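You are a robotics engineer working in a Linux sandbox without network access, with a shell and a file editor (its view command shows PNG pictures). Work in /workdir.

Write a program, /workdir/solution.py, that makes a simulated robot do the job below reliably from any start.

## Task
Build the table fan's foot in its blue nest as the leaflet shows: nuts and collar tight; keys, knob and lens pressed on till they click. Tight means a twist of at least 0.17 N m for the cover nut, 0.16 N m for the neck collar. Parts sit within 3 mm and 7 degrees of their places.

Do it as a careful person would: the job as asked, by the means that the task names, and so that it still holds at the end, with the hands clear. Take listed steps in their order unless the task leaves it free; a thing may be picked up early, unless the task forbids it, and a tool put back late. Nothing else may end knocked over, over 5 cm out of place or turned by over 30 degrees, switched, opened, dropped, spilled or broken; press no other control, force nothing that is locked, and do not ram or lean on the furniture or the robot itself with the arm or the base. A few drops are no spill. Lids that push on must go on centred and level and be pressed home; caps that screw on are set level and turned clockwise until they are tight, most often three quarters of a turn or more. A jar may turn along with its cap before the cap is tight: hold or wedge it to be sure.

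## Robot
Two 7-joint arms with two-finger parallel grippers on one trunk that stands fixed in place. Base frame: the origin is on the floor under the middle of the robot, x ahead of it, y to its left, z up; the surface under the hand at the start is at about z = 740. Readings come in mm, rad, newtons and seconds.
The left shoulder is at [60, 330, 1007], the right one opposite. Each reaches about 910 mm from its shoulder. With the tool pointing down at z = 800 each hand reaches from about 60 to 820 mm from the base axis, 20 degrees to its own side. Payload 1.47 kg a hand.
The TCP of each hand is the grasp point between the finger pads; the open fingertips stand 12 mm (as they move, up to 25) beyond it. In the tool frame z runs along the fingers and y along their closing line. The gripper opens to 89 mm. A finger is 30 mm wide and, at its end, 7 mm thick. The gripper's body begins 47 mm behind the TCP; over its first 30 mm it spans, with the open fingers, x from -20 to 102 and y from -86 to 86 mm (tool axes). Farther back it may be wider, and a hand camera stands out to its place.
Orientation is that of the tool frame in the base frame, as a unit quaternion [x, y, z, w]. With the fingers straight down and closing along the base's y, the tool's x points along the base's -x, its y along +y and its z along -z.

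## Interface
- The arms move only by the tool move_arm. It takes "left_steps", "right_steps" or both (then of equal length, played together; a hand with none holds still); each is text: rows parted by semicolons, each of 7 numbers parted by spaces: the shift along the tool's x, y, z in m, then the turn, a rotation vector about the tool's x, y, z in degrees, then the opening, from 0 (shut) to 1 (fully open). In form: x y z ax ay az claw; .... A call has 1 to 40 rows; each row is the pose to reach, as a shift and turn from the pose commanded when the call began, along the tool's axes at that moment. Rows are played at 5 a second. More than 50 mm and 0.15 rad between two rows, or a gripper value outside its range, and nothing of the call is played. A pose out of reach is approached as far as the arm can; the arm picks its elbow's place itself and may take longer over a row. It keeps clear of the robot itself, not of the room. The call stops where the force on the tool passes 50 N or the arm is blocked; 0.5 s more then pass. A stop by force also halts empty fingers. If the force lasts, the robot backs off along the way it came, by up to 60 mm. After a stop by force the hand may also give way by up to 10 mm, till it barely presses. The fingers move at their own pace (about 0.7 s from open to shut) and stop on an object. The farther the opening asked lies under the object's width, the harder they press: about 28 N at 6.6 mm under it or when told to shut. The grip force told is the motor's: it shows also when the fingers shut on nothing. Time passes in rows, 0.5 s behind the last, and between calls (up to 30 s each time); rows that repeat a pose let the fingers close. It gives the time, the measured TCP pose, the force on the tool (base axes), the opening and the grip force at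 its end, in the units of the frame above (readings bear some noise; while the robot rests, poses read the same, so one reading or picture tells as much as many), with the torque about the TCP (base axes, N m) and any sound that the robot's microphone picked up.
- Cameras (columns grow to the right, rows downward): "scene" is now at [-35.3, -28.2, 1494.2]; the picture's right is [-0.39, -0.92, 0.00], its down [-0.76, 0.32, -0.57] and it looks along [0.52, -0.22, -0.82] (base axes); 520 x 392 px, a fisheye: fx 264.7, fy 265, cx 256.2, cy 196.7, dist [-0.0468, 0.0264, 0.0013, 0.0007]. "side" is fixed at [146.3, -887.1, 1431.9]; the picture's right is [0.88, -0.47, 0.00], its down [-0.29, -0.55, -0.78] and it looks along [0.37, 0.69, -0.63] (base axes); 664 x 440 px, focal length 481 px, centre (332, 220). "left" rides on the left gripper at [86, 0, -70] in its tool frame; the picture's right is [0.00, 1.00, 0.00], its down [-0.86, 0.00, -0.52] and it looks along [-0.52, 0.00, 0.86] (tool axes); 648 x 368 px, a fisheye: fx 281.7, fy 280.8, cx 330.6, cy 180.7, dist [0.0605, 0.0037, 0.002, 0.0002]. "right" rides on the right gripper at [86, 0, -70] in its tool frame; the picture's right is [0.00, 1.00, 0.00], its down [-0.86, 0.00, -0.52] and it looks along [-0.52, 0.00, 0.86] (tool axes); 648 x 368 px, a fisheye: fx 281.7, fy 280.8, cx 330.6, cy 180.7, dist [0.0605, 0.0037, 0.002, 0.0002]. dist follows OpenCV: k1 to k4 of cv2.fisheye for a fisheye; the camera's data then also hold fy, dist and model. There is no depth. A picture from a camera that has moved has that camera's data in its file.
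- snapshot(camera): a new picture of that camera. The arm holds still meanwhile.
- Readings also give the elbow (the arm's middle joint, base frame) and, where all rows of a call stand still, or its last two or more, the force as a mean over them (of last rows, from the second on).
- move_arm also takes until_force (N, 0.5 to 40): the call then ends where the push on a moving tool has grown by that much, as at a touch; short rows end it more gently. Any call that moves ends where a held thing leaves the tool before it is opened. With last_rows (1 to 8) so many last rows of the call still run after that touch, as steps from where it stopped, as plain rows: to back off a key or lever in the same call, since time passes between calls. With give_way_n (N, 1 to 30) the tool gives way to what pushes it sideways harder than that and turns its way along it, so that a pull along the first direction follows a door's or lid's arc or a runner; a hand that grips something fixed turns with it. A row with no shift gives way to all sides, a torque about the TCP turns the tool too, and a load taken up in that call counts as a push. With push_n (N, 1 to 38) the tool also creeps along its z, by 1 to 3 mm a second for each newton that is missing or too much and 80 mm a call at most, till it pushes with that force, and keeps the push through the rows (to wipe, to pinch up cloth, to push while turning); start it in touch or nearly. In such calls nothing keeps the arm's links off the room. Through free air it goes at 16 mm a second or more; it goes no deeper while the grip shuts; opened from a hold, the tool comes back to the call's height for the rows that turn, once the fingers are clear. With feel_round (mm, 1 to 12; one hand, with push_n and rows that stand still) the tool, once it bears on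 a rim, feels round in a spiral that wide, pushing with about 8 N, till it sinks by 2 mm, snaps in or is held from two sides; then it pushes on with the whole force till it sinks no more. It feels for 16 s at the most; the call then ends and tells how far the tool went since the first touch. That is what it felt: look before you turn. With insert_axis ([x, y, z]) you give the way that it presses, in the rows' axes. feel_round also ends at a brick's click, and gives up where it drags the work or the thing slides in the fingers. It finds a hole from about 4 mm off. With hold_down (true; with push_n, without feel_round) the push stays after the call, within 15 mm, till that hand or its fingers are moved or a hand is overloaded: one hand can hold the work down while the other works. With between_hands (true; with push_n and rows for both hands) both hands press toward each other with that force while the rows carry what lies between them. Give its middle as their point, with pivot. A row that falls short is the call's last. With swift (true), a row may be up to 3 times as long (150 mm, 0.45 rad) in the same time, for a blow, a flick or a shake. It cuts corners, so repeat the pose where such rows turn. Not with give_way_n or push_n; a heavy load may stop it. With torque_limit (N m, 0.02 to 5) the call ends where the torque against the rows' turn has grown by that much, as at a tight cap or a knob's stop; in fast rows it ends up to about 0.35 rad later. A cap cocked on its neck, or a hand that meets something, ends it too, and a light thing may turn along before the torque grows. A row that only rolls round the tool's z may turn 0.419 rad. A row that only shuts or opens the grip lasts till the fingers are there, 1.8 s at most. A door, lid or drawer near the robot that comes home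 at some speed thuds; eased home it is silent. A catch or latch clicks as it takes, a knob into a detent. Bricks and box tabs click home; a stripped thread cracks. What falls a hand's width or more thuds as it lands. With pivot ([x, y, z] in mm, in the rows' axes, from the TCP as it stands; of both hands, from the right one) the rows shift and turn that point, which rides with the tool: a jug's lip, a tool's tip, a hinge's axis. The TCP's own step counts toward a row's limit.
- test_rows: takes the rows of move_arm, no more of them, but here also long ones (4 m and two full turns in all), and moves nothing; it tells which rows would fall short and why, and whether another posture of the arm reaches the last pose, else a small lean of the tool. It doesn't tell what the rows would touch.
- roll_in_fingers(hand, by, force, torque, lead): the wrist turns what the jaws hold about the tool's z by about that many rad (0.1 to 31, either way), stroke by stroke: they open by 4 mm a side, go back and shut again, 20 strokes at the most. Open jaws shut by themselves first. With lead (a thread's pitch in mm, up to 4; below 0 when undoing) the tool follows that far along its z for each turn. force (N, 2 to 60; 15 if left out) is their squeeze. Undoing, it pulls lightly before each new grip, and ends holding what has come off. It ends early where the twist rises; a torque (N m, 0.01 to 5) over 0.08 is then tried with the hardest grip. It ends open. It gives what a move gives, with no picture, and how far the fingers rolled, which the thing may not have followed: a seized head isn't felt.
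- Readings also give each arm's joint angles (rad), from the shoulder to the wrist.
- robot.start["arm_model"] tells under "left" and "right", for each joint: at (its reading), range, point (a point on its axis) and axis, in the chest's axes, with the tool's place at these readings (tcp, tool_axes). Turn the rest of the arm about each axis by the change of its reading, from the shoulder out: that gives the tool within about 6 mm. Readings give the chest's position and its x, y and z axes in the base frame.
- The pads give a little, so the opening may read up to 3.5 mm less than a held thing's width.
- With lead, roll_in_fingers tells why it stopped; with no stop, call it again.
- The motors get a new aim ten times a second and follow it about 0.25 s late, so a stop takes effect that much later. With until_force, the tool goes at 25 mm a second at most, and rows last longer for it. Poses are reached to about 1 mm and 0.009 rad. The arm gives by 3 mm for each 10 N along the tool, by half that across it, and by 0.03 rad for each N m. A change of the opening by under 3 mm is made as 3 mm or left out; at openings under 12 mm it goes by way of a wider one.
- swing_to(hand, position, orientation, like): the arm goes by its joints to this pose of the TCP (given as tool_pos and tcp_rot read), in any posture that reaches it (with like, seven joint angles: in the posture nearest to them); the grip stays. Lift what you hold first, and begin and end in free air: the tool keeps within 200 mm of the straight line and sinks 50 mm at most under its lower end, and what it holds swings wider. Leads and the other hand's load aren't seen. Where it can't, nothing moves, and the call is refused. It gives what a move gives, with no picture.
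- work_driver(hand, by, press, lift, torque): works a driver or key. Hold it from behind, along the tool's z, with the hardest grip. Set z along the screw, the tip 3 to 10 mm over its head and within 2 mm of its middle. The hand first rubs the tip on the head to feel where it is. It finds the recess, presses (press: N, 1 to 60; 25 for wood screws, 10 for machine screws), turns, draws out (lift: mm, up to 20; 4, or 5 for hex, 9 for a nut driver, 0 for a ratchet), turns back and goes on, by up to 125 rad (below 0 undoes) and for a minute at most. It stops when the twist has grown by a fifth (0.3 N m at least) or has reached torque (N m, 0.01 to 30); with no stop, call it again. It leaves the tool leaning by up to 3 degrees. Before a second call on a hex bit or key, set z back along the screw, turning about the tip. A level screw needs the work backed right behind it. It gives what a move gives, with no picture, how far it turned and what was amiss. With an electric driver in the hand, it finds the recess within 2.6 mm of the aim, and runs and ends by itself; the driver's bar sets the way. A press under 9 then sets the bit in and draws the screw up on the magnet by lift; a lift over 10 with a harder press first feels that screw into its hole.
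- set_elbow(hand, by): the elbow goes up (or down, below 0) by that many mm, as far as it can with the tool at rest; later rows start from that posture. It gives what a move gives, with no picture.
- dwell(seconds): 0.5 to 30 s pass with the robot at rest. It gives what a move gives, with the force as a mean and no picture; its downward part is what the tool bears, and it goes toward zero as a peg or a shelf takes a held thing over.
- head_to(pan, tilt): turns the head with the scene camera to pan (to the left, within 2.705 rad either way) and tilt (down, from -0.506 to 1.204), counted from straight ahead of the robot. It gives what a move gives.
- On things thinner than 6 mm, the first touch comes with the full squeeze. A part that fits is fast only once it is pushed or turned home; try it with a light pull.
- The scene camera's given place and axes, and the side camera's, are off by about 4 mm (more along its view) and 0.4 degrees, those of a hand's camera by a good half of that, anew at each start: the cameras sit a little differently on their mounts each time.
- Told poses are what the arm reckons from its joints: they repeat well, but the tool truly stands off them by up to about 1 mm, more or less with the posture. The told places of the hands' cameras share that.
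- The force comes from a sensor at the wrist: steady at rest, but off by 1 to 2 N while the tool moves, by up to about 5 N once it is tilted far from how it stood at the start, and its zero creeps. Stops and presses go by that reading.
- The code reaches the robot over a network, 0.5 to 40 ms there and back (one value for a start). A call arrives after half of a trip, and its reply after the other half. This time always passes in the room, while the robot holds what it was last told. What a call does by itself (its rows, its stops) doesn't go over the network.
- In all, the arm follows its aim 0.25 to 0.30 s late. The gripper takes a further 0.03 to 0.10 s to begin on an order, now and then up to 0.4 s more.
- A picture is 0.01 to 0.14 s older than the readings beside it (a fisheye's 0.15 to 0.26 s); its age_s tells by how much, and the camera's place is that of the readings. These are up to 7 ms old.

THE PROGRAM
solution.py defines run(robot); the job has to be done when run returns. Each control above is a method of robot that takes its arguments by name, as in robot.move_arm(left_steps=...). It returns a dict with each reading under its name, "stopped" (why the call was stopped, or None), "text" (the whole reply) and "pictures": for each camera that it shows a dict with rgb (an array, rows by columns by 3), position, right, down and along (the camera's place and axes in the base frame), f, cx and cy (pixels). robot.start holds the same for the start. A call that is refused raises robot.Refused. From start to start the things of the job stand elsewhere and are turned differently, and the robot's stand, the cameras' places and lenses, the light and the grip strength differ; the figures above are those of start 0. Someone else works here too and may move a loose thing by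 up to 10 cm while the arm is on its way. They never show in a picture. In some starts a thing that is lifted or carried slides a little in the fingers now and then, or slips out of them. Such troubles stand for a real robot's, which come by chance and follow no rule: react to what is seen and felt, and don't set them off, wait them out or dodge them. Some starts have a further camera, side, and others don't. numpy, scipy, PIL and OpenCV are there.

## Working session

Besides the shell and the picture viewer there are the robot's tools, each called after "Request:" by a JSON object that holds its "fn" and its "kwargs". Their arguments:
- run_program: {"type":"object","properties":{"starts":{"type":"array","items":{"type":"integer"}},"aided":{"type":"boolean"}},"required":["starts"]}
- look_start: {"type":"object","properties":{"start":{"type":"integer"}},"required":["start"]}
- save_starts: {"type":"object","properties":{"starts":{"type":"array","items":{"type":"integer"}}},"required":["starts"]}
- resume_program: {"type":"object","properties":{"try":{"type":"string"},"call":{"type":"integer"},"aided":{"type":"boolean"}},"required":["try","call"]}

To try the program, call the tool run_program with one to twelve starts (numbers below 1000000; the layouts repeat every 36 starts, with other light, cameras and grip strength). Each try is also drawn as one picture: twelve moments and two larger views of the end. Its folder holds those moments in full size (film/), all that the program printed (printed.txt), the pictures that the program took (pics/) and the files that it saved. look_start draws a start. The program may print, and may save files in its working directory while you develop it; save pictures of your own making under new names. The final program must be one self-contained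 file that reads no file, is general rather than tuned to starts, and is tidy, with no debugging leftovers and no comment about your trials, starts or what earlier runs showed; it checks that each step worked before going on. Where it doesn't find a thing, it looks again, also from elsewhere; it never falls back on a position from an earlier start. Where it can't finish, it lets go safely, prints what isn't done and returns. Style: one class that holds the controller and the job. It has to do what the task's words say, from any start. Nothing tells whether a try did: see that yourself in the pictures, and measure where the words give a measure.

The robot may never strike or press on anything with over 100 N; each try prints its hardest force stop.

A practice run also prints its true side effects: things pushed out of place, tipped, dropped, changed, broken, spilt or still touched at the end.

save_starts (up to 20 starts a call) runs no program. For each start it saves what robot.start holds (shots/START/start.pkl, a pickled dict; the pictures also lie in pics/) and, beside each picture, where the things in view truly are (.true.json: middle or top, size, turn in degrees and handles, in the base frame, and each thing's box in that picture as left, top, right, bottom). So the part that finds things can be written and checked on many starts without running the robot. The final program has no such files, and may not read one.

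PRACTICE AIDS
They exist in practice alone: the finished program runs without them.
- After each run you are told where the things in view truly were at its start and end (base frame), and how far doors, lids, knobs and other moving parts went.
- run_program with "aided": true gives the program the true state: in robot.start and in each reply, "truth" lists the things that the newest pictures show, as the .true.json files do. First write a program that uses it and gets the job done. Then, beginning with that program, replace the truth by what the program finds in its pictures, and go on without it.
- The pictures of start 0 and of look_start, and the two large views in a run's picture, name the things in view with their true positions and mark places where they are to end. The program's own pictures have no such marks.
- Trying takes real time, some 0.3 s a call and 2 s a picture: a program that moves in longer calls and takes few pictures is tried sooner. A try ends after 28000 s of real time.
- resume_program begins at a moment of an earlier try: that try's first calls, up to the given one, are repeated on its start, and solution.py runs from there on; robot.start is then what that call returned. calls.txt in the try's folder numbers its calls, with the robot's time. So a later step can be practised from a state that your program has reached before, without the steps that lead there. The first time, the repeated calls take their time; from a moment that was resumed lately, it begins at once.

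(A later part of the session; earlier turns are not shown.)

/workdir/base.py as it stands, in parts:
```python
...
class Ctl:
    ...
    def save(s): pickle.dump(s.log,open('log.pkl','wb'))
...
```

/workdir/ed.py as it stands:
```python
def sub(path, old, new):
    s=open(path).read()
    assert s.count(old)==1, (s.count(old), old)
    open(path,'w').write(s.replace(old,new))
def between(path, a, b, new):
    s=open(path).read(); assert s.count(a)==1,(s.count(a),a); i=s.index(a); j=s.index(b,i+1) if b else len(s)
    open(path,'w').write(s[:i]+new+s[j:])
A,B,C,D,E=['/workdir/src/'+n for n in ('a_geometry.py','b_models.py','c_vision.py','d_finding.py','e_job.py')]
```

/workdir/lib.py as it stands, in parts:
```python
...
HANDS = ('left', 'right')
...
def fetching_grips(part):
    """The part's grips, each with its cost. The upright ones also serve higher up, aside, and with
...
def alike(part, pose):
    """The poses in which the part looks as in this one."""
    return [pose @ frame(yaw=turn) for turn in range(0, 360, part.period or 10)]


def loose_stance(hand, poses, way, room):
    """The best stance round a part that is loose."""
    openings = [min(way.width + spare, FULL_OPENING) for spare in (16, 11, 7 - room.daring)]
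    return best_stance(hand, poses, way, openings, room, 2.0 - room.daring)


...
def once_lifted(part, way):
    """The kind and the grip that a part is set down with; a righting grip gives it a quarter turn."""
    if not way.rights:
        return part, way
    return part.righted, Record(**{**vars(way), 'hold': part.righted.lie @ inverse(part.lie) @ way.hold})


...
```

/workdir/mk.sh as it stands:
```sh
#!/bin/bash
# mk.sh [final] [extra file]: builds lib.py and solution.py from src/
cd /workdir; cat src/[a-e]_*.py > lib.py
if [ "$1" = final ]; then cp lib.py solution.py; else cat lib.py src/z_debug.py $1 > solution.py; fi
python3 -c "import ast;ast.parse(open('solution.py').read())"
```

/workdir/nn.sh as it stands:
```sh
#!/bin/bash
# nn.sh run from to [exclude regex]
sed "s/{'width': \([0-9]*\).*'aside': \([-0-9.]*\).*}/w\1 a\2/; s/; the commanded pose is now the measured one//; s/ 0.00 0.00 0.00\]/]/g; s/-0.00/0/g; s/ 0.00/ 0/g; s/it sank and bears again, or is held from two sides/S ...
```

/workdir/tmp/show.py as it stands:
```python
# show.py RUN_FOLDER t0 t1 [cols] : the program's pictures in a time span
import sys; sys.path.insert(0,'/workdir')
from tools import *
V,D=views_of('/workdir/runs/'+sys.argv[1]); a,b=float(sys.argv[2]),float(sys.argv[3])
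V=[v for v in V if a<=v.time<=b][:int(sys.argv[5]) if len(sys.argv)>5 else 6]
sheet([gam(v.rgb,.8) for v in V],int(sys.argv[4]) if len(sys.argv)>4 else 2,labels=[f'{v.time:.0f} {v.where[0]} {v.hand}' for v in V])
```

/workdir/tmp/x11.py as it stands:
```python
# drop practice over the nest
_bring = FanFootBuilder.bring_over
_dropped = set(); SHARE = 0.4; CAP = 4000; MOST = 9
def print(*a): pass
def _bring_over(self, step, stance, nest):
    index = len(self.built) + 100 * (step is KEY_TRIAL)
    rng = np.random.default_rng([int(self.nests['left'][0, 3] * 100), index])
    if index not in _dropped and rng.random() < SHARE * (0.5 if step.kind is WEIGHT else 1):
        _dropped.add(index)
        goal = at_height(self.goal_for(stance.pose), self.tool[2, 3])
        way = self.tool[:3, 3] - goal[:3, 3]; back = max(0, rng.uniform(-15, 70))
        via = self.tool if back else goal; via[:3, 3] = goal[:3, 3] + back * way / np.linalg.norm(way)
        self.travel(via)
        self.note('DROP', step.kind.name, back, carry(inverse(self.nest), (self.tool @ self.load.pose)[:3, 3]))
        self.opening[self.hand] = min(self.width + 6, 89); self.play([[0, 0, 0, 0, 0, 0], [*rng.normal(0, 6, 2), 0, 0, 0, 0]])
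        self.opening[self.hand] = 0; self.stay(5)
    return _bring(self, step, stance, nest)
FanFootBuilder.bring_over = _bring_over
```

Request:
{"fn": "run_program", "kwargs": {"starts": [19]}}

```text
start 19: the program ran to its end; ended at 359 s after 167 calls; force stops 0; side effects: none; picture: runs/030_start19/film.png
truly, at the start (base frame, mm): iron weight middle [394.0, 315.0, 750.0], turned -64.0 degrees; iron weight middle [712.0, 216.0, 750.0], turned -106.0 degrees; run capacitor middle [657.0, -217.0, 756.0], turned 179.0 degrees; terminal block middle [387.0, 43.0, 749.0], turned 157.0 degrees; speed switch middle [601.0, 148.0, 764.0], turned -7.0 degrees; clockwork timer middle [446.0, 144.0, 766.0], turned 82.0 degrees; pilot lamp middle [602.0, 232.0, 763.0], turned -81.0 degrees; top cover middle [685.0, -431.0, 770.0], turned -138.0 degrees; trim ring middle [498.0, -488.0, 744.0], turned -121.0 degrees; neck tube middle [382.0, -417.0, 775.0], turned -125.0 degrees; cover nut middle [462.0, -194.0, 746.0], turned 117.0 degrees; cover nut middle [715.0, 343.0, 746.0], turned -162.0 degrees; piano key middle [366.0, -10.0, 747.0], turned 87.0 degrees; piano key middle [375.0, 174.0, 747.0], turned -60.0 degrees; piano key middle [353.0, -280.0, 747.0], turned 85.0 degrees; piano key middle [664.0, -21.0, 747.0], turned 110.0 degrees
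truly, at the end (base frame, mm): iron weight middle [572.0, 18.0, 766.0], turned -84.0 degrees; iron weight middle [600.0, -92.0, 779.0], turned -158.0 degrees; run capacitor middle [657.0, -217.0, 756.0], turned 179.0 degrees; terminal block middle [387.0, 43.0, 749.0], turned 157.0 degrees; speed switch middle [604.0, 175.0, 764.0], turned 4.0 degrees; clockwork timer middle [446.0, 144.0, 766.0], turned 82.0 degrees; pilot lamp middle [602.0, 232.0, 763.0], turned -81.0 degrees; top cover middle [685.0, -431.0, 770.0], turned -138.0 degrees; trim ring middle [498.0, -488.0, 744.0], turned -121.0 degrees; neck tube middle [382.0, -417.0, 775.0], turned -125.0 degrees; cover nut middle [462.0, -194.0, 746.0], turned 117.0 degrees; cover nut middle [715.0, 343.0, 746.0], turned -162.0 degrees; piano key middle [366.0, -10.0, 747.0], turned 87.0 degrees; piano key middle [375.0, 174.0, 747.0], turned -60.0 degrees; piano key middle [353.0, -280.0, 747.0], turned 85.0 degrees; piano key middle [664.0, -21.0, 747.0], turned 110.0 degrees
cut short
built 1 real 338 cpu 99
```

```bash
cd /workdir; python3 - <<'EOF'
from ed import *
between(D,"    poses = alike(part, pose)\n","        lifted, way = once_lifted(",'''    poses, plans = alike(part, pose), {}
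    for way, cost in sorted(fetching_grips(part), key=lambda entry: entry[1]):
        for hand in HANDS:
            family = hand, way.heading, way.lean
            to_beat = plans[family].merit + cost if family in plans else -np.inf
            pick = to_beat < 6 and loose_stance(hand, poses, way, room)
            if pick and pick.merit > to_beat:
                plans[family] = Record(hand=hand, way=way, pick=pick, fits=False, merit=pick.merit - cost)
    for plan in sorted(plans.values(), key=lambda plan: -plan.merit)[:6]:
''')
EOF
./mk.sh tmp/x11.py; export OMP_NUM_THREADS=1; (python3 -m cProfile -s cumtime tmp/t11.py 3 | head -24 | cut -c1-130 &  python3 tmp/t11.py 5 12 7; wait); ./nn.sh 030_start19 100 400 'seen\|tried\|>>\|nest \[' 130 | cut -c1-7,13-
```

```text
5 [535.  50.] t14 capa:l0,l-35, lamp:l0,l-35, swit:l0,l55, nut:l0,l55,l55, whit:l0,l-35, tube:r38,r55,
12 [536.  50.] t8 capa:l0,l-35, lamp:l0,l55, swit:r26,l-35, nut:l55,l55, whit:l0,r55, tube:r55,
3 [485. -50.] t25 capa:l0,l-35, lamp:l0,l55, swit:l0,l55, nut:l0,l55,l55, whit:l0,l55, tube:r0,r55,
         16438976 function calls (16423894 primitive calls) in 63.162 seconds

   Ordered by: cumulative time

   ncalls  tottime  percall  cumtime  percall filename:lineno(function)
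    388/1    0.004    0.000   63.163   63.163 {built-in method builtins.exec}
        1    0.001    0.001   63.163   63.163 t11.py:1(<module>)
       19    0.001    0.000   62.584    3.294 lib.py:1348(plan)
       13    0.009    0.001   58.685    4.514 lib.py:978(fetch_plans)
    11327   17.862    0.002   56.963    0.005 lib.py:175(clearance)
    10946    0.394    0.000   53.345    0.005 lib.py:886(best_stance)
    10888    0.030    0.000   50.600    0.005 lib.py:911(loose_stance)
   754274   31.131    0.000   31.131    0.000 lib.py:86(side_distance)
       13    0.083    0.006   29.115    2.240 lib.py:950(stance_to_set_down)
     2356    0.007    0.000    4.697    0.002 lib.py:940(is_handy)
     2430    0.005    0.000    3.891    0.002 {built-in method builtins.any}
     8874    0.023    0.000    3.886    0.000 lib.py:943(<genexpr>)
   260548    1.382    0.000    2.984    0.000 _linalg.py:557(inv)
       20    0.001    0.000    2.794    0.140 lib.py:917(stances_in_nest)
   273749    2.729    0.000    2.784    0.000 lib.py:42(carry)
   129698    0.168    0.000    2.423    0.000 lib.py:219(reaches)
       13    0.001    0.000    1.897    0.146 lib.py:924(direct_plans)
   132524    0.058    0.000    1.762    0.000 lib.py:29(frame)
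7 [585. -99.] t8 capa:l0,r55, lamp:l0,l-35, swit:r0,l-35, nut:r55,r55, whit:r0,l55, tube:r0,r55,
 123.3  astride [-0.22 -0.23 0] 0.62 [0 -0.03 0.16] 0.75
 130.0  gripped 45.60 [-0.14 -0.39 0] 0.70 [-0.73 -0.39 0.09 -0.14 0.33 0]
 135.3 ROP weight 48.77 [-107.1 65.3 92.6]
 138.5  lost at [589.0 54.8 831.9 -0.11 0.11 -10.21]
 138.5 ROUBLE the weight slipped out
 151.1 eight left w46 a0 0 True [394.2 315.4 739.3] 11.00
 184.7  astride [-0.18 -1.08 0] 0.67 [-0.05 -0.06 -0.08] 0.74
 186.7  gripped 46.10 [-0.40 -0.44 0] 0.63 [-0.70 -0.44 0.05 0.11 -0.11 0]
 194.4  slide -0.25 46.10
 209.8   lowered [0.04 -0.33 0.23 0.29 0.30 -0.07] [-0.09 0.03 0]
 217.1   inspected [-0.22 0.32 -0.15] 0.45
 289.8   examined -2 [600.0 134.7 739.3] [0.00 0 1.00] 0.69 0.83 0
 289.8 weight left w46 a0 0 True [600.0 134.7 739.3] 10.54
 304.7   astride [-0.31 -0.17 0] 0.79 [-0.04 -0.09 0.21] 0.84
 306.8   gripped 45.20 [0.07 -0.48 0] 0.71 [0.27 -0.48 -0.55 -0.09 -0.07 0]
 312.1 DROP weight 24.04 [43.7 39.4 92.1]
 316.1   lost at [571.2 -83.9 831.6 -0.25 0.25 -80.0]
 316.1 TROUBLE the weight slipped out
 327.3   examined 0 [599.7 -92.3 754.8 0 0 -68.0] [-0.36 0.93 0] 0.71 0 50.35
 327.3 weight right w a 0 False [599.7 -92.3 754.8 0 0 -68.0] 0.75
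```

Request:
{"fn": "run_program", "kwargs": {"starts": [24,25,26,27,28,29,30,31,32,33]}}

```text
start 24: the program ran to its end; ended at 1246 s after 630 calls; force stops 0; side effects: none; picture: runs/031_start24/film.png
truly, at the start (base frame, mm): iron weight middle [669.0, 262.0, 750.0], turned 138.0 degrees; iron weight middle [670.0, 120.0, 750.0], turned -176.0 degrees; run capacitor middle [562.0, 513.0, 756.0], turned -168.0 degrees; terminal block middle [608.0, 325.0, 749.0], turned 80.0 degrees; speed switch middle [431.0, 369.0, 764.0], turned 81.0 degrees; clockwork timer middle [527.0, 279.0, 766.0], turned -176.0 degrees; pilot lamp middle [714.0, 418.0, 763.0], turned 172.0 degrees; top cover middle [631.0, -211.0, 770.0], turned -86.0 degrees; trim ring middle [394.0, -325.0, 744.0], turned -131.0 degrees; neck tube middle [515.0, -228.0, 775.0], turned -65.0 degrees; cover nut middle [461.0, 265.0, 746.0], turned 85.0 degrees; cover nut middle [412.0, 54.0, 746.0], turned -132.0 degrees; piano key middle [655.0, -16.0, 747.0], turned 58.0 degrees; piano key middle [380.0, 127.0, 747.0], turned 117.0 degrees; piano key middle [669.0, 39.0, 747.0], turned -165.0 degrees; piano key middle [506.0, 418.0, 747.0], turned -126.0 degrees
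truly, at the end (base frame, mm): iron weight middle [571.0, -18.0, 766.0], turned 94.0 degrees; iron weight middle [571.0, 118.0, 766.0], turned -176.0 degrees; run capacitor middle [572.0, 50.0, 772.0], turned 90.0 degrees; terminal block middle [529.0, 102.0, 765.0], turned 90.0 degrees; speed switch middle [431.0, 369.0, 764.0], turned 81.0 degrees; clockwork timer middle [527.0, 279.0, 766.0], turned -176.0 degrees; pilot lamp middle [545.0, 72.0, 762.0], turned 151.0 degrees; top cover middle [631.0, -211.0, 770.0], turned -86.0 degrees; trim ring middle [394.0, -325.0, 744.0], turned -131.0 degrees; neck tube middle [515.0, -228.0, 775.0], turned -65.0 degrees; cover nut middle [461.0, 265.0, 746.0], turned 85.0 degrees; cover nut middle [412.0, 54.0, 746.0], turned -132.0 degrees; piano key middle [655.0, -16.0, 747.0], turned 58.0 degrees; piano key middle [380.0, 127.0, 747.0], turned 117.0 degrees; piano key middle [669.0, 39.0, 747.0], turned -165.0 degrees; piano key middle [506.0, 418.0, 747.0], turned -126.0 degrees
cut short
built 4 real 1673 cpu 378

start 25: the program ran to its end; ended at 2162 s after 999 calls; force stops 0; side effects: none; picture: runs/031_start25/film.png
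truly, at the start (base frame, mm): iron weight middle [662.0, 152.0, 750.0], turned 62.0 degrees; iron weight middle [445.0, 158.0, 750.0], turned -146.0 degrees; run capacitor middle [382.0, 158.0, 756.0], turned 79.0 degrees; terminal block middle [733.0, 110.0, 749.0], turned 10.0 degrees; speed switch middle [457.0, 405.0, 764.0], turned 9.0 degrees; clockwork timer middle [462.0, 272.0, 766.0], turned -51.0 degrees; pilot lamp middle [536.0, 162.0, 763.0], turned -53.0 degrees; top cover middle [563.0, -330.0, 770.0], turned -81.0 degrees; trim ring middle [711.0, 11.0, 744.0], turned 124.0 degrees; neck tube middle [379.0, -195.0, 775.0], turned 49.0 degrees; cover nut middle [659.0, 298.0, 746.0], turned -9.0 degrees; cover nut middle [569.0, 241.0, 746.0], turned -132.0 degrees; piano key middle [746.0, -169.0, 747.0], turned -81.0 degrees; piano key middle [405.0, -124.0, 747.0], turned -134.0 degrees; piano key middle [707.0, -257.0, 747.0], turned 90.0 degrees; piano key middle [409.0, -273.0, 747.0], turned 112.0 degrees
truly, at the end (base frame, mm): iron weight middle [572.0, 18.0, 766.0], turned 61.0 degrees; iron weight middle [572.0, -119.0, 766.0], turned -166.0 degrees; run capacitor middle [574.0, -51.0, 772.0], turned 90.0 degrees; terminal block middle [530.0, 1.0, 765.0], turned -90.0 degrees; speed switch middle [493.0, -17.0, 780.0], turned -90.0 degrees; clockwork timer middle [500.0, -112.0, 782.0], turned -90.0 degrees; pilot lamp middle [531.0, -59.0, 779.0], turned -74.0 degrees; top cover middle [535.0, -51.0, 786.0], turned -90.0 degrees; trim ring middle [711.0, 11.0, 744.0], turned 124.0 degrees; neck tube middle [379.0, -195.0, 775.0], turned 49.0 degrees; cover nut middle [571.0, -119.0, 800.0], turned -83.0 degrees; cover nut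 middle [571.0, 17.0, 800.0], turned 37.0 degrees; piano key middle [493.0, 16.0, 803.0], turned 90.0 degrees; piano key middle [529.0, 0.0, 801.0], turned -41.0 degrees; piano key middle [707.0, -257.0, 747.0], turned 90.0 degrees; piano key middle [409.0, -273.0, 747.0], turned 112.0 degrees
cut short
built 11 real 2671 cpu 367

start 26: the program ran to its end; ended at 2020 s after 1103 calls; force stops 0; side effects: fb nut0 is still touched; picture: runs/031_start26/film.png
truly, at the start (base frame, mm): iron weight middle [738.0, 29.0, 750.0], turned 80.0 degrees; iron weight middle [671.0, 184.0, 750.0], turned 55.0 degrees; run capacitor middle [487.0, 312.0, 756.0], turned 102.0 degrees; terminal block middle [638.0, 117.0, 749.0], turned -32.0 degrees; speed switch middle [534.0, 228.0, 764.0], turned -159.0 degrees; clockwork timer middle [503.0, 136.0, 766.0], turned 174.0 degrees; pilot lamp middle [761.0, 353.0, 763.0], turned 23.0 degrees; top cover middle [637.0, -393.0, 770.0], turned 1.0 degrees; trim ring middle [407.0, -479.0, 744.0], turned 60.0 degrees; neck tube middle [498.0, -391.0, 775.0], turned -170.0 degrees; cover nut middle [701.0, 88.0, 746.0], turned 79.0 degrees; cover nut middle [760.0, 253.0, 746.0], turned 51.0 degrees; piano key middle [386.0, -253.0, 747.0], turned -63.0 degrees; piano key middle [360.0, -107.0, 747.0], turned 6.0 degrees; piano key middle [665.0, -19.0, 747.0], turned 86.0 degrees; piano key middle [677.0, -86.0, 747.0], turned -61.0 degrees
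truly, at the end (base frame, mm): iron weight middle [577.0, -99.0, 769.0], turned 41.0 degrees; iron weight middle [619.0, 30.0, 769.0], turned 27.0 degrees; run capacitor middle [599.0, -35.0, 775.0], turned 72.0 degrees; terminal block middle [574.0, 28.0, 768.0], turned -108.0 degrees; speed switch middle [534.0, 23.0, 783.0], turned -108.0 degrees; clockwork timer middle [510.0, -70.0, 785.0], turned 72.0 degrees; pilot lamp middle [557.0, -29.0, 782.0], turned -35.0 degrees; top cover middle [564.0, -23.0, 789.0], turned -108.0 degrees; trim ring middle [407.0, -479.0, 744.0], turned 60.0 degrees; neck tube middle [498.0, -391.0, 775.0], turned -170.0 degrees; cover nut middle [572.0, 18.0, 813.0], turned -68.0 degrees; cover nut middle [575.0, 250.0, 746.0], turned 147.0 degrees; piano key middle [386.0, -254.0, 747.0], turned -64.0 degrees; piano key middle [360.0, -107.0, 747.0], turned 6.0 degrees; piano key middle [665.0, -19.0, 747.0], turned 86.0 degrees; piano key middle [677.0, -86.0, 747.0], turned -61.0 degrees
cut short
built 8 real 2360 cpu 323

start 27: the program ran to its end; ended at 2825 s after 1360 calls; force stops 0; side effects: none; picture: runs/031_start27/film.png
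truly, at the start (base frame, mm): iron weight middle [555.0, 228.0, 750.0], turned 148.0 degrees; iron weight middle [726.0, 344.0, 750.0], turned 88.0 degrees; run capacitor middle [347.0, 68.0, 756.0], turned 126.0 degrees; terminal block middle [630.0, -37.0, 749.0], turned 144.0 degrees; speed switch middle [444.0, 253.0, 764.0], turned 66.0 degrees; clockwork timer middle [465.0, 449.0, 766.0], turned -44.0 degrees; pilot lamp middle [373.0, 284.0, 763.0], turned 114.0 degrees; top cover middle [595.0, -255.0, 770.0], turned -80.0 degrees; trim ring middle [498.0, -458.0, 744.0], turned 23.0 degrees; neck tube middle [338.0, -190.0, 775.0], turned -143.0 degrees; cover nut middle [361.0, 220.0, 746.0], turned -29.0 degrees; cover nut middle [597.0, 363.0, 746.0], turned -113.0 degrees; piano key middle [646.0, -99.0, 747.0], turned -132.0 degrees; piano key middle [654.0, 168.0, 747.0], turned 18.0 degrees; piano key middle [387.0, -257.0, 747.0], turned -68.0 degrees; piano key middle [355.0, -78.0, 747.0], turned 32.0 degrees
truly, at the end (base frame, mm): iron weight middle [520.0, -68.0, 766.0], turned 118.0 degrees; iron weight middle [521.0, 68.0, 766.0], turned 68.0 degrees; run capacitor middle [523.0, -1.0, 772.0], turned 90.0 degrees; terminal block middle [479.0, 51.0, 765.0], turned -90.0 degrees; speed switch middle [443.0, 34.0, 780.0], turned -90.0 degrees; clockwork timer middle [448.0, -62.0, 782.0], turned 180.0 degrees; pilot lamp middle [481.0, -8.0, 779.0], turned 85.0 degrees; top cover middle [485.0, -1.0, 786.0], turned -90.0 degrees; trim ring middle [449.0, -63.0, 798.0], turned 73.0 degrees; neck tube middle [523.0, 0.0, 829.0], turned -134.0 degrees; cover nut middle [521.0, 68.0, 800.0], turned -62.0 degrees; cover nut middle [521.0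, -68.0, 800.0], turned -152.0 degrees; piano key middle [443.0, 67.0, 803.0], turned 89.0 degrees; piano key middle [443.0, 45.0, 803.0], turned -90.0 degrees; piano key middle [443.0, 23.0, 803.0], turned 88.0 degrees; piano key middle [443.0, 1.0, 803.0], turned 89.0 degrees
built 19 real 3568 cpu 338

start 28: the program ran to its end; ended at 1805 s after 850 calls; force stops 0; side effects: none; picture: runs/031_start28/film.png
truly, at the start (base frame, mm): iron weight middle [742.0, -131.0, 750.0], turned 176.0 degrees; iron weight middle [676.0, 117.0, 750.0], turned 114.0 degrees; run capacitor middle [563.0, 133.0, 756.0], turned 134.0 degrees; terminal block middle [432.0, 189.0, 749.0], turned -59.0 degrees; speed switch middle [773.0, 154.0, 764.0], turned 70.0 degrees; clockwork timer middle [693.0, 367.0, 766.0], turned 35.0 degrees; pilot lamp middle [711.0, 203.0, 763.0], turned -145.0 degrees; top cover middle [725.0, -358.0, 770.0], turned -92.0 degrees; trim ring middle [467.0, -434.0, 744.0], turned 40.0 degrees; neck tube middle [484.0, -302.0, 775.0], turned 179.0 degrees; cover nut middle [609.0, 394.0, 746.0], turned -103.0 degrees; cover nut middle [452.0, 262.0, 746.0], turned 94.0 degrees; piano key middle [574.0, -213.0, 747.0], turned 105.0 degrees; piano key middle [515.0, -219.0, 747.0], turned 125.0 degrees; piano key middle [575.0, -402.0, 747.0], turned -170.0 degrees; piano key middle [498.0, 135.0, 747.0], turned -29.0 degrees
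truly, at the end (base frame, mm): iron weight middle [621.0, -117.0, 766.0], turned 176.0 degrees; iron weight middle [622.0, 19.0, 766.0], turned 144.0 degrees; run capacitor middle [623.0, -50.0, 772.0], turned 91.0 degrees; terminal block middle [579.0, 2.0, 765.0], turned -90.0 degrees; speed switch middle [543.0, -16.0, 780.0], turned -90.0 degrees; clockwork timer middle [549.0, -112.0, 782.0], turned 0.0 degrees; pilot lamp middle [581.0, -58.0, 779.0], turned -175.0 degrees; top cover middle [585.0, -50.0, 786.0], turned -90.0 degrees; trim ring middle [467.0, -434.0, 744.0], turned 40.0 degrees; neck tube middle [484.0, -302.0, 775.0], turned 179.0 degrees; cover nut middle [597.0, -66.0, 800.0], turned -114.0 degrees; cover nut middle [621.0, 18.0, 800.0], turned 57.0 degrees; piano key middle [574.0, -213.0, 747.0], turned 105.0 degrees; piano key middle [515.0, -219.0, 747.0], turned 125.0 degrees; piano key middle [575.0, -402.0, 747.0], turned -170.0 degrees; piano key middle [498.0, 135.0, 747.0], turned -29.0 degrees
cut short
built 9 real 2332 cpu 436

start 29: the program ran to its end; ended at 3055 s after 1477 calls; force stops 0; side effects: none; picture: runs/031_start29/film.png
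truly, at the start (base frame, mm): iron weight middle [692.0, 319.0, 750.0], turned -13.0 degrees; iron weight middle [675.0, 113.0, 750.0], turned 75.0 degrees; run capacitor middle [496.0, 502.0, 756.0], turned -162.0 degrees; terminal block middle [398.0, 446.0, 749.0], turned -15.0 degrees; speed switch middle [378.0, 358.0, 764.0], turned -94.0 degrees; clockwork timer middle [425.0, 261.0, 766.0], turned 84.0 degrees; pilot lamp middle [531.0, 350.0, 763.0], turned 107.0 degrees; top cover middle [685.0, -270.0, 770.0], turned -114.0 degrees; trim ring middle [721.0, -48.0, 744.0], turned 175.0 degrees; neck tube middle [482.0, -159.0, 775.0], turned 26.0 degrees; cover nut middle [638.0, 481.0, 746.0], turned 55.0 degrees; cover nut middle [665.0, 171.0, 746.0], turned 86.0 degrees; piano key middle [483.0, 398.0, 747.0], turned -143.0 degrees; piano key middle [710.0, 214.0, 747.0], turned -89.0 degrees; piano key middle [420.0, -75.0, 747.0], turned 48.0 degrees; piano key middle [483.0, 313.0, 747.0], turned -33.0 degrees
truly, at the end (base frame, mm): iron weight middle [571.0, 168.0, 766.0], turned -33.0 degrees; iron weight middle [571.0, 32.0, 766.0], turned 74.0 degrees; run capacitor middle [573.0, 100.0, 772.0], turned 90.0 degrees; terminal block middle [529.0, 152.0, 765.0], turned -90.0 degrees; speed switch middle [493.0, 135.0, 780.0], turned -90.0 degrees; clockwork timer middle [498.0, 38.0, 782.0], turned 0.0 degrees; pilot lamp middle [530.0, 92.0, 779.0], turned 92.0 degrees; top cover middle [535.0, 100.0, 786.0], turned -90.0 degrees; trim ring middle [499.0, 38.0, 798.0], turned -167.0 degrees; neck tube middle [573.0, 100.0, 829.0], turned 137.0 degrees; cover nut middle [571.0, 168.0, 800.0], turned 9.0 degrees; cover nut middle [571.0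, 32.0, 800.0], turned 123.0 degrees; piano key middle [493.0, 168.0, 803.0], turned 90.0 degrees; piano key middle [493.0, 146.0, 803.0], turned 90.0 degrees; piano key middle [492.0, 124.0, 803.0], turned 89.0 degrees; piano key middle [492.0, 102.0, 803.0], turned -90.0 degrees
built 19 real 3873 cpu 364

start 30: the program ran to its end; ended at 1333 s after 644 calls; force stops 0; side effects: none; picture: runs/031_start30/film.png
truly, at the start (base frame, mm): iron weight middle [567.0, 274.0, 750.0], turned 82.0 degrees; iron weight middle [628.0, 401.0, 750.0], turned 63.0 degrees; run capacitor middle [878.0, 204.0, 756.0], turned 83.0 degrees; terminal block middle [709.0, -13.0, 749.0], turned 102.0 degrees; speed switch middle [792.0, 215.0, 764.0], turned -100.0 degrees; clockwork timer middle [730.0, 158.0, 766.0], turned 111.0 degrees; pilot lamp middle [747.0, 270.0, 763.0], turned 172.0 degrees; top cover middle [673.0, -377.0, 770.0], turned -170.0 degrees; trim ring middle [478.0, -308.0, 744.0], turned 169.0 degrees; neck tube middle [554.0, -245.0, 775.0], turned -136.0 degrees; cover nut middle [451.0, 267.0, 746.0], turned 130.0 degrees; cover nut middle [575.0, 148.0, 746.0], turned 77.0 degrees; piano key middle [434.0, -97.0, 747.0], turned 79.0 degrees; piano key middle [784.0, -53.0, 747.0], turned -27.0 degrees; piano key middle [704.0, -154.0, 747.0], turned -157.0 degrees; piano key middle [460.0, 73.0, 747.0], turned -156.0 degrees
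truly, at the end (base frame, mm): iron weight middle [505.0, -510.0, 763.0], turned 64.0 degrees; iron weight middle [621.0, 18.0, 766.0], turned 33.0 degrees; run capacitor middle [878.0, 204.0, 756.0], turned 83.0 degrees; terminal block middle [709.0, -13.0, 749.0], turned 102.0 degrees; speed switch middle [792.0, 215.0, 764.0], turned -100.0 degrees; clockwork timer middle [730.0, 158.0, 766.0], turned 111.0 degrees; pilot lamp middle [747.0, 270.0, 763.0], turned 172.0 degrees; top cover middle [673.0, -377.0, 770.0], turned -170.0 degrees; trim ring middle [478.0, -308.0, 744.0], turned 169.0 degrees; neck tube middle [554.0, -245.0, 775.0], turned -136.0 degrees; cover nut middle [451.0, 267.0, 746.0], turned 130.0 degrees; cover nut middle [575.0, 148.0, 746.0], turned 77.0 degrees; piano key middle [434.0, -97.0, 747.0], turned 79.0 degrees; piano key middle [784.0, -53.0, 747.0], turned -27.0 degrees; piano key middle [704.0, -154.0, 747.0], turned -157.0 degrees; piano key middle [460.0, 73.0, 747.0], turned -156.0 degrees
built 1 real 1446 cpu 183

start 31: the program ran to its end; ended at 1474 s after 607 calls; force stops 0; side effects: none; picture: runs/031_start31/film.png
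truly, at the start (base frame, mm): iron weight middle [527.0, 270.0, 750.0], turned 36.0 degrees; iron weight middle [880.0, 292.0, 750.0], turned -147.0 degrees; run capacitor middle [719.0, 382.0, 756.0], turned -86.0 degrees; terminal block middle [746.0, 52.0, 749.0], turned -74.0 degrees; speed switch middle [689.0, 269.0, 764.0], turned -123.0 degrees; clockwork timer middle [489.0, 348.0, 766.0], turned 15.0 degrees; pilot lamp middle [724.0, 437.0, 763.0], turned -74.0 degrees; top cover middle [684.0, -212.0, 770.0], turned -21.0 degrees; trim ring middle [718.0, -63.0, 744.0], turned 127.0 degrees; neck tube middle [530.0, -121.0, 775.0], turned 169.0 degrees; cover nut middle [459.0, -26.0, 746.0], turned 163.0 degrees; cover nut middle [788.0, 212.0, 746.0], turned -178.0 degrees; piano key middle [427.0, 53.0, 747.0], turned 20.0 degrees; piano key middle [523.0, -176.0, 747.0], turned -109.0 degrees; piano key middle [466.0, -83.0, 747.0], turned 152.0 degrees; piano key middle [567.0, 347.0, 747.0], turned 61.0 degrees
truly, at the end (base frame, mm): iron weight middle [622.0, 119.0, 766.0], turned -47.0 degrees; iron weight middle [621.0, -17.0, 766.0], turned -168.0 degrees; run capacitor middle [627.0, 46.0, 779.0], turned -93.0 degrees; terminal block middle [616.0, 87.0, 763.0], turned -19.0 degrees; speed switch middle [689.0, 269.0, 764.0], turned -123.0 degrees; clockwork timer middle [489.0, 348.0, 766.0], turned 15.0 degrees; pilot lamp middle [724.0, 437.0, 763.0], turned -74.0 degrees; top cover middle [684.0, -212.0, 770.0], turned -21.0 degrees; trim ring middle [718.0, -63.0, 744.0], turned 127.0 degrees; neck tube middle [530.0, -121.0, 775.0], turned 169.0 degrees; cover nut middle [459.0, -26.0, 746.0], turned 163.0 degrees; cover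 nut middle [788.0, 212.0, 746.0], turned -178.0 degrees; piano key middle [427.0, 53.0, 747.0], turned 20.0 degrees; piano key middle [523.0, -176.0, 747.0], turned -109.0 degrees; piano key middle [466.0, -83.0, 747.0], turned 152.0 degrees; piano key middle [567.0, 347.0, 747.0], turned 61.0 degrees
cut short
built 3 real 1970 cpu 538

start 32: the program ran to its end; ended at 1219 s after 564 calls; force stops 0; side effects: none; picture: runs/031_start32/film.png
truly, at the start (base frame, mm): iron weight middle [562.0, 212.0, 750.0], turned -159.0 degrees; iron weight middle [695.0, 163.0, 750.0], turned -158.0 degrees; run capacitor middle [629.0, 313.0, 756.0], turned -172.0 degrees; terminal block middle [740.0, 252.0, 749.0], turned 107.0 degrees; speed switch middle [398.0, 138.0, 764.0], turned -92.0 degrees; clockwork timer middle [406.0, 384.0, 766.0], turned 131.0 degrees; pilot lamp middle [441.0, 264.0, 763.0], turned -53.0 degrees; top cover middle [647.0, -403.0, 770.0], turned 61.0 degrees; trim ring middle [405.0, -383.0, 744.0], turned -82.0 degrees; neck tube middle [399.0, -277.0, 775.0], turned 79.0 degrees; cover nut middle [529.0, 301.0, 746.0], turned 47.0 degrees; cover nut middle [706.0, -15.0, 746.0], turned 20.0 degrees; piano key middle [710.0, 53.0, 747.0], turned 113.0 degrees; piano key middle [447.0, 198.0, 747.0], turned 62.0 degrees; piano key middle [408.0, -74.0, 747.0], turned -15.0 degrees; piano key middle [372.0, 229.0, 747.0], turned -155.0 degrees
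truly, at the end (base frame, mm): iron weight middle [572.0, 68.0, 766.0], turned 150.0 degrees; iron weight middle [571.0, -68.0, 766.0], turned 162.0 degrees; run capacitor middle [573.0, -1.0, 772.0], turned 90.0 degrees; terminal block middle [530.0, 51.0, 765.0], turned -90.0 degrees; speed switch middle [398.0, 138.0, 764.0], turned -92.0 degrees; clockwork timer middle [406.0, 384.0, 766.0], turned 131.0 degrees; pilot lamp middle [517.0, 22.0, 765.0], turned -134.0 degrees; top cover middle [647.0, -403.0, 770.0], turned 61.0 degrees; trim ring middle [405.0, -383.0, 744.0], turned -82.0 degrees; neck tube middle [399.0, -277.0, 775.0], turned 79.0 degrees; cover nut middle [529.0, 301.0, 746.0], turned 47.0 degrees; cover nut middle [706.0, -15.0, 746.0], turned 20.0 degrees; piano key middle [710.0, 53.0, 747.0], turned 113.0 degrees; piano key middle [447.0, 198.0, 747.0], turned 62.0 degrees; piano key middle [408.0, -74.0, 747.0], turned -15.0 degrees; piano key middle [372.0, 229.0, 747.0], turned -155.0 degrees
cut short
built 4 real 1643 cpu 406

start 33: the program ran to its end; ended at 3177 s after 1558 calls; force stops 0; side effects: none; picture: runs/031_start33/film.png
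truly, at the start (base frame, mm): iron weight middle [856.0, 176.0, 750.0], turned 24.0 degrees; iron weight middle [814.0, 281.0, 750.0], turned -48.0 degrees; run capacitor middle [555.0, 319.0, 756.0], turned -95.0 degrees; terminal block middle [727.0, 97.0, 749.0], turned 143.0 degrees; speed switch middle [533.0, 147.0, 764.0], turned 153.0 degrees; clockwork timer middle [701.0, 201.0, 766.0], turned -75.0 degrees; pilot lamp middle [504.0, 216.0, 763.0], turned 51.0 degrees; top cover middle [680.0, -390.0, 770.0], turned -99.0 degrees; trim ring middle [451.0, -367.0, 744.0], turned -122.0 degrees; neck tube middle [539.0, -374.0, 775.0], turned 58.0 degrees; cover nut middle [642.0, 407.0, 746.0], turned -21.0 degrees; cover nut middle [483.0, 284.0, 746.0], turned 147.0 degrees; piano key middle [496.0, -308.0, 747.0], turned -109.0 degrees; piano key middle [452.0, 152.0, 747.0], turned 72.0 degrees; piano key middle [827.0, -134.0, 747.0], turned 54.0 degrees; piano key middle [765.0, -85.0, 747.0], turned 5.0 degrees
truly, at the end (base frame, mm): iron weight middle [671.0, -118.0, 766.0], turned 4.0 degrees; iron weight middle [671.0, 18.0, 766.0], turned -68.0 degrees; run capacitor middle [673.0, -50.0, 772.0], turned -89.0 degrees; terminal block middle [629.0, 2.0, 765.0], turned 91.0 degrees; speed switch middle [593.0, -16.0, 780.0], turned -90.0 degrees; clockwork timer middle [599.0, -113.0, 782.0], turned -90.0 degrees; pilot lamp middle [631.0, -58.0, 779.0], turned 31.0 degrees; top cover middle [635.0, -50.0, 786.0], turned -90.0 degrees; trim ring middle [599.0, -112.0, 798.0], turned 166.0 degrees; neck tube middle [607.0, -77.0, 806.0], turned -102.0 degrees; cover nut middle [671.0, 18.0, 800.0], turned -100.0 degrees; cover nut middle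 [671.0, -118.0, 800.0], turned 101.0 degrees; piano key middle [593.0, 17.0, 803.0], turned -88.0 degrees; piano key middle [593.0, -5.0, 803.0], turned -90.0 degrees; piano key middle [593.0, -27.0, 803.0], turned 90.0 degrees; piano key middle [593.0, -49.0, 803.0], turned 90.0 degrees
cut short
built 17 real 4109 cpu 628
```

```bash
cd /workdir; cat > tmp/tail.sh <<'EOF'
#!/bin/bash
# tail.sh RUN N : notes from the last DROP on
t=$(grep DROP runs/$1/notes.txt | tail -1 | awk '{print $1}'); echo "== $1"; ./nn.sh $1 $t 99999 'seen\|tried\|>>\|nest \[\|lost at' ${3:-120} | sed 's/ #[0-9]* */ /; s/TROUBLE //' | head -${2:-14}
EOF
chmod +x tmp/tail.sh; grep -c DROP runs/031_start*/notes.txt | cut -d: -f2 | tr '\n' ' '; tmp/tail.sh 031_start26 40 150
```

```text
2 3 2 5 2 9 1 3 2 6 == 031_start26
 850.7 DROP nut 0.13 [-67.9 36.1 90.6]
 853.6 the nut slipped out
 866.1 examined -3 [571.7 17.79 800.1 0 0 -89.9] [0.00 0 1.00] 0.76 0 0
 866.1 nut left w23 a 0 False [571.7 17.79 800.1 0 0 -89.9] 7.23
 876.4 astride [-0.20 0.09 0] 0.31 [-0.18 0.12 0] 0.20
 878.3 gripped 21.10 [-0.05 -0.08 0] 0.43 [-0.45 -0.08 0.09]
 883.8 set down [655.5 29.76 801.2 0 0 -29.91]
 899.3 examined -2 [675.2 48.0 740.2 0 0 18.30] [0.95 0.31 0] 0.29 0.48 0
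 899.3 nut left w a 0 False [675.2 48.0 740.2 0 0 18.30] 5.38
 936.3 the fingers met something on the way to the nut
1003.7 examined -3 [760.5 252.6 740.2] [0.00 0 1.00] 0.66 0.73 0
1020.5 examined -2 [674.7 47.8 740.2 0 0 -163.7] [-0.96 -0.28 0] 0.27 0.44 0
1020.5 nut left w a 0 False [674.7 47.8 740.2 0 0 -163.7] 5.58
1057.0 the fingers met something on the way to the nut
1127.7 examined -3 [760.7 252.7 740.2] [0.00 0 1.00] 0.83 0.90 0
1144.6 examined -2 [674.6 47.7 740.2 0 0 -164.7] [-0.96 -0.26 0] 0.28 0.45 0
1144.6 nut left w a 0 False [674.6 47.7 740.2 0 0 -164.7] 6.51
1180.8 the fingers met something on the way to the nut
1251.4 examined -3 [760.7 252.6 740.2] [0.00 0 1.00] 0.67 0.74 0
1270.0 examined -2 [674.2 47.9 740.2 0 0 -159.7] [-0.94 -0.35 0] 0.27 0.45 0
1270.0 nut left w a 0 False [674.2 47.9 740.2 0 0 -159.7] 6.86
1306.5 the fingers met something on the way to the nut
1375.1 examined -3 [760.8 252.9 740.2] [0.00 0 1.00] 0.77 0.84 0
1391.9 examined -2 [674.5 47.7 740.2 0 0 -165.8] [-0.97 -0.24 0] 0.25 0.42 0
1391.9 nut left w a 0 False [674.5 47.7 740.2 0 0 -165.8] 6.43
1428.4 astride [-1.22 -0.14 0 0 0 2.30] 0.35 [-0.87 -0.13 -0.24 0 0 3.40] 0.46
1431.6 gripped 21.10 [0.06 0.17 0 0 0 0.38] 0.26 [-0.47 0.17 0.14 0.02 0.11 0.38]
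1443.9 set down [716.1 89.5 740.1 -0.16 -0.28 164.1]
1465.2 examined -2 [715.8 89.7 740.2 0 0 -15.18] [0.97 -0.26 0] 0.46 0.63 0
1465.2 nut left w a 0 False [715.8 89.7 740.2 0 0 -15.18] 7.43
1492.8 astride [0.94 -0.34 0 0 0 1.18] 0.52 [0.25 -0.23 -0.59 0 0 -0.30] 0.60
1499.3 gripped 21.10 [0.23 -0.30 0 0 0 0.26] 0.44 [0 -0.30 -0.30 -0.24 0.08 0.26]
1511.6 set down [575.3 169.5 739.8 -0.34 0.12 -15.37]
1527.5 examined -2 [574.7 169.9 740.2 0 0 -15.63] [0.96 -0.27 0] 0.44 0.60 0
1527.5 nut left w a -35 False [574.7 169.9 740.2 0 0 -15.63] 25.24
1540.6 astride [1.54 -0.18 0 0 0 0.21] 0.38 [-0.06 0.02 -1.01 0 0 -0.41] 0.59
1545.0 gripped 21.10 [-0.31 -0.25 0 0 0 0.09] 0.30 [0.09 -0.25 -0.08 0.03 -0.03 0.09]
1558.3 set down [576.1 169.7 746.3 -0.10 0.14 -15.91]
1576.1 examined -3 [575.1 170.6 740.2] [0.00 0 1.00] 0.73 0.81 0
1576.1 nut left w23 a0 0 True [760.8 252.9 740.2] 13.72
```

```bash
cd /workdir; ./nn.sh 031_start26 876 900 'seen' 200;  ./nn.sh 031_start26 1576 1800 'seen\|tried\|>>' 120 | head -14; sed -n '/878\./,/899\./p' runs/031_start26/calls.txt | cut -c1-200 | head; python3 tmp/show.py 031_start26 855 900 3 9; python3 -c "
from PIL import Image
m=Image.open('tmp/a.png'); m.resize((m.width*2//3,m.height*2//3)).save('tmp/a.png')"
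```

```text
 876.4 #532   astride [-0.20 0.09 0] 0.31 [-0.18 0.12 0] 0.20
 878.3 #534   gripped 21.10 [-0.05 -0.08 0] 0.43 [-0.45 -0.08 0.09]
 883.8 #538   set down [655.5 29.76 801.2 0 0 -29.91]
 899.3 #547   examined -2 [675.2 48.0 740.2 0 0 18.30] [0.95 0.31 0] 0.29 0.48 0
 899.3 #547 nut left w a 0 False [675.2 48.0 740.2 0 0 18.30] 5.38
1576.1 #852   examined -3 [575.1 170.6 740.2] [0.00 0 1.00] 0.73 0.81 0
1576.1 #852 nut left w23 a0 0 True [760.8 252.9 740.2] 13.72
1589.7 #859   astride [-0.09 -0.45 0] 0.75 [0 -0.18 0.04] 0.77
1595.2 #864   gripped 21.10 [-0.29 -0.12 0] 0.73 [-0.53 -0.12 -0.18 -0.02 0.11 0]
1597.8 #866   lost at [759.6 252.2 824.5 0 0.12 -19.92]
1597.8 #866 TROUBLE the nut slipped out
1662.1 #906   examined -3 [575.0 170.6 740.2] [0.00 0 1.00] 0.73 0.82 0
1684.5 #917   examined -1 [741.2 282.9 740.2] [0.00 0 -1.00] 0.65 0.70 0
1684.5 #917 nut left w a 55 False [741.2 282.9 740.2] 23.15
1702.7 #925   astride [-0.01 -0.08 0] 0.80 [-0.01 -0.10 0.43] 0.79
1708.0 #930   gripped 21.70 [0.24 0.04 0] 0.69 [0.22 0.04 0.24 0.10 -0.18 0]
1721.9 #937   set down [575.3 250.1 744.0 0.55 0.28 179.9]
1739.7 #947   examined -2 [575.4 249.9 740.2 0 0 -179.9] [-1.00 0 0] 0.38 0.53 0
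1739.7 #947 nut left w a 55 False [575.4 249.9 740.2 0 0 -179.9] 22.38
533 878.3 s move_arm
534 878.3 s snapshot
535 879.5 s move_arm
536 880.5 s move_arm
537 881.8 s move_arm
538 883.8 s move_arm
539 885.2 s move_arm
540 886.4 s move_arm
541 887.3 s move_arm
542 891.2 s move_arm
```

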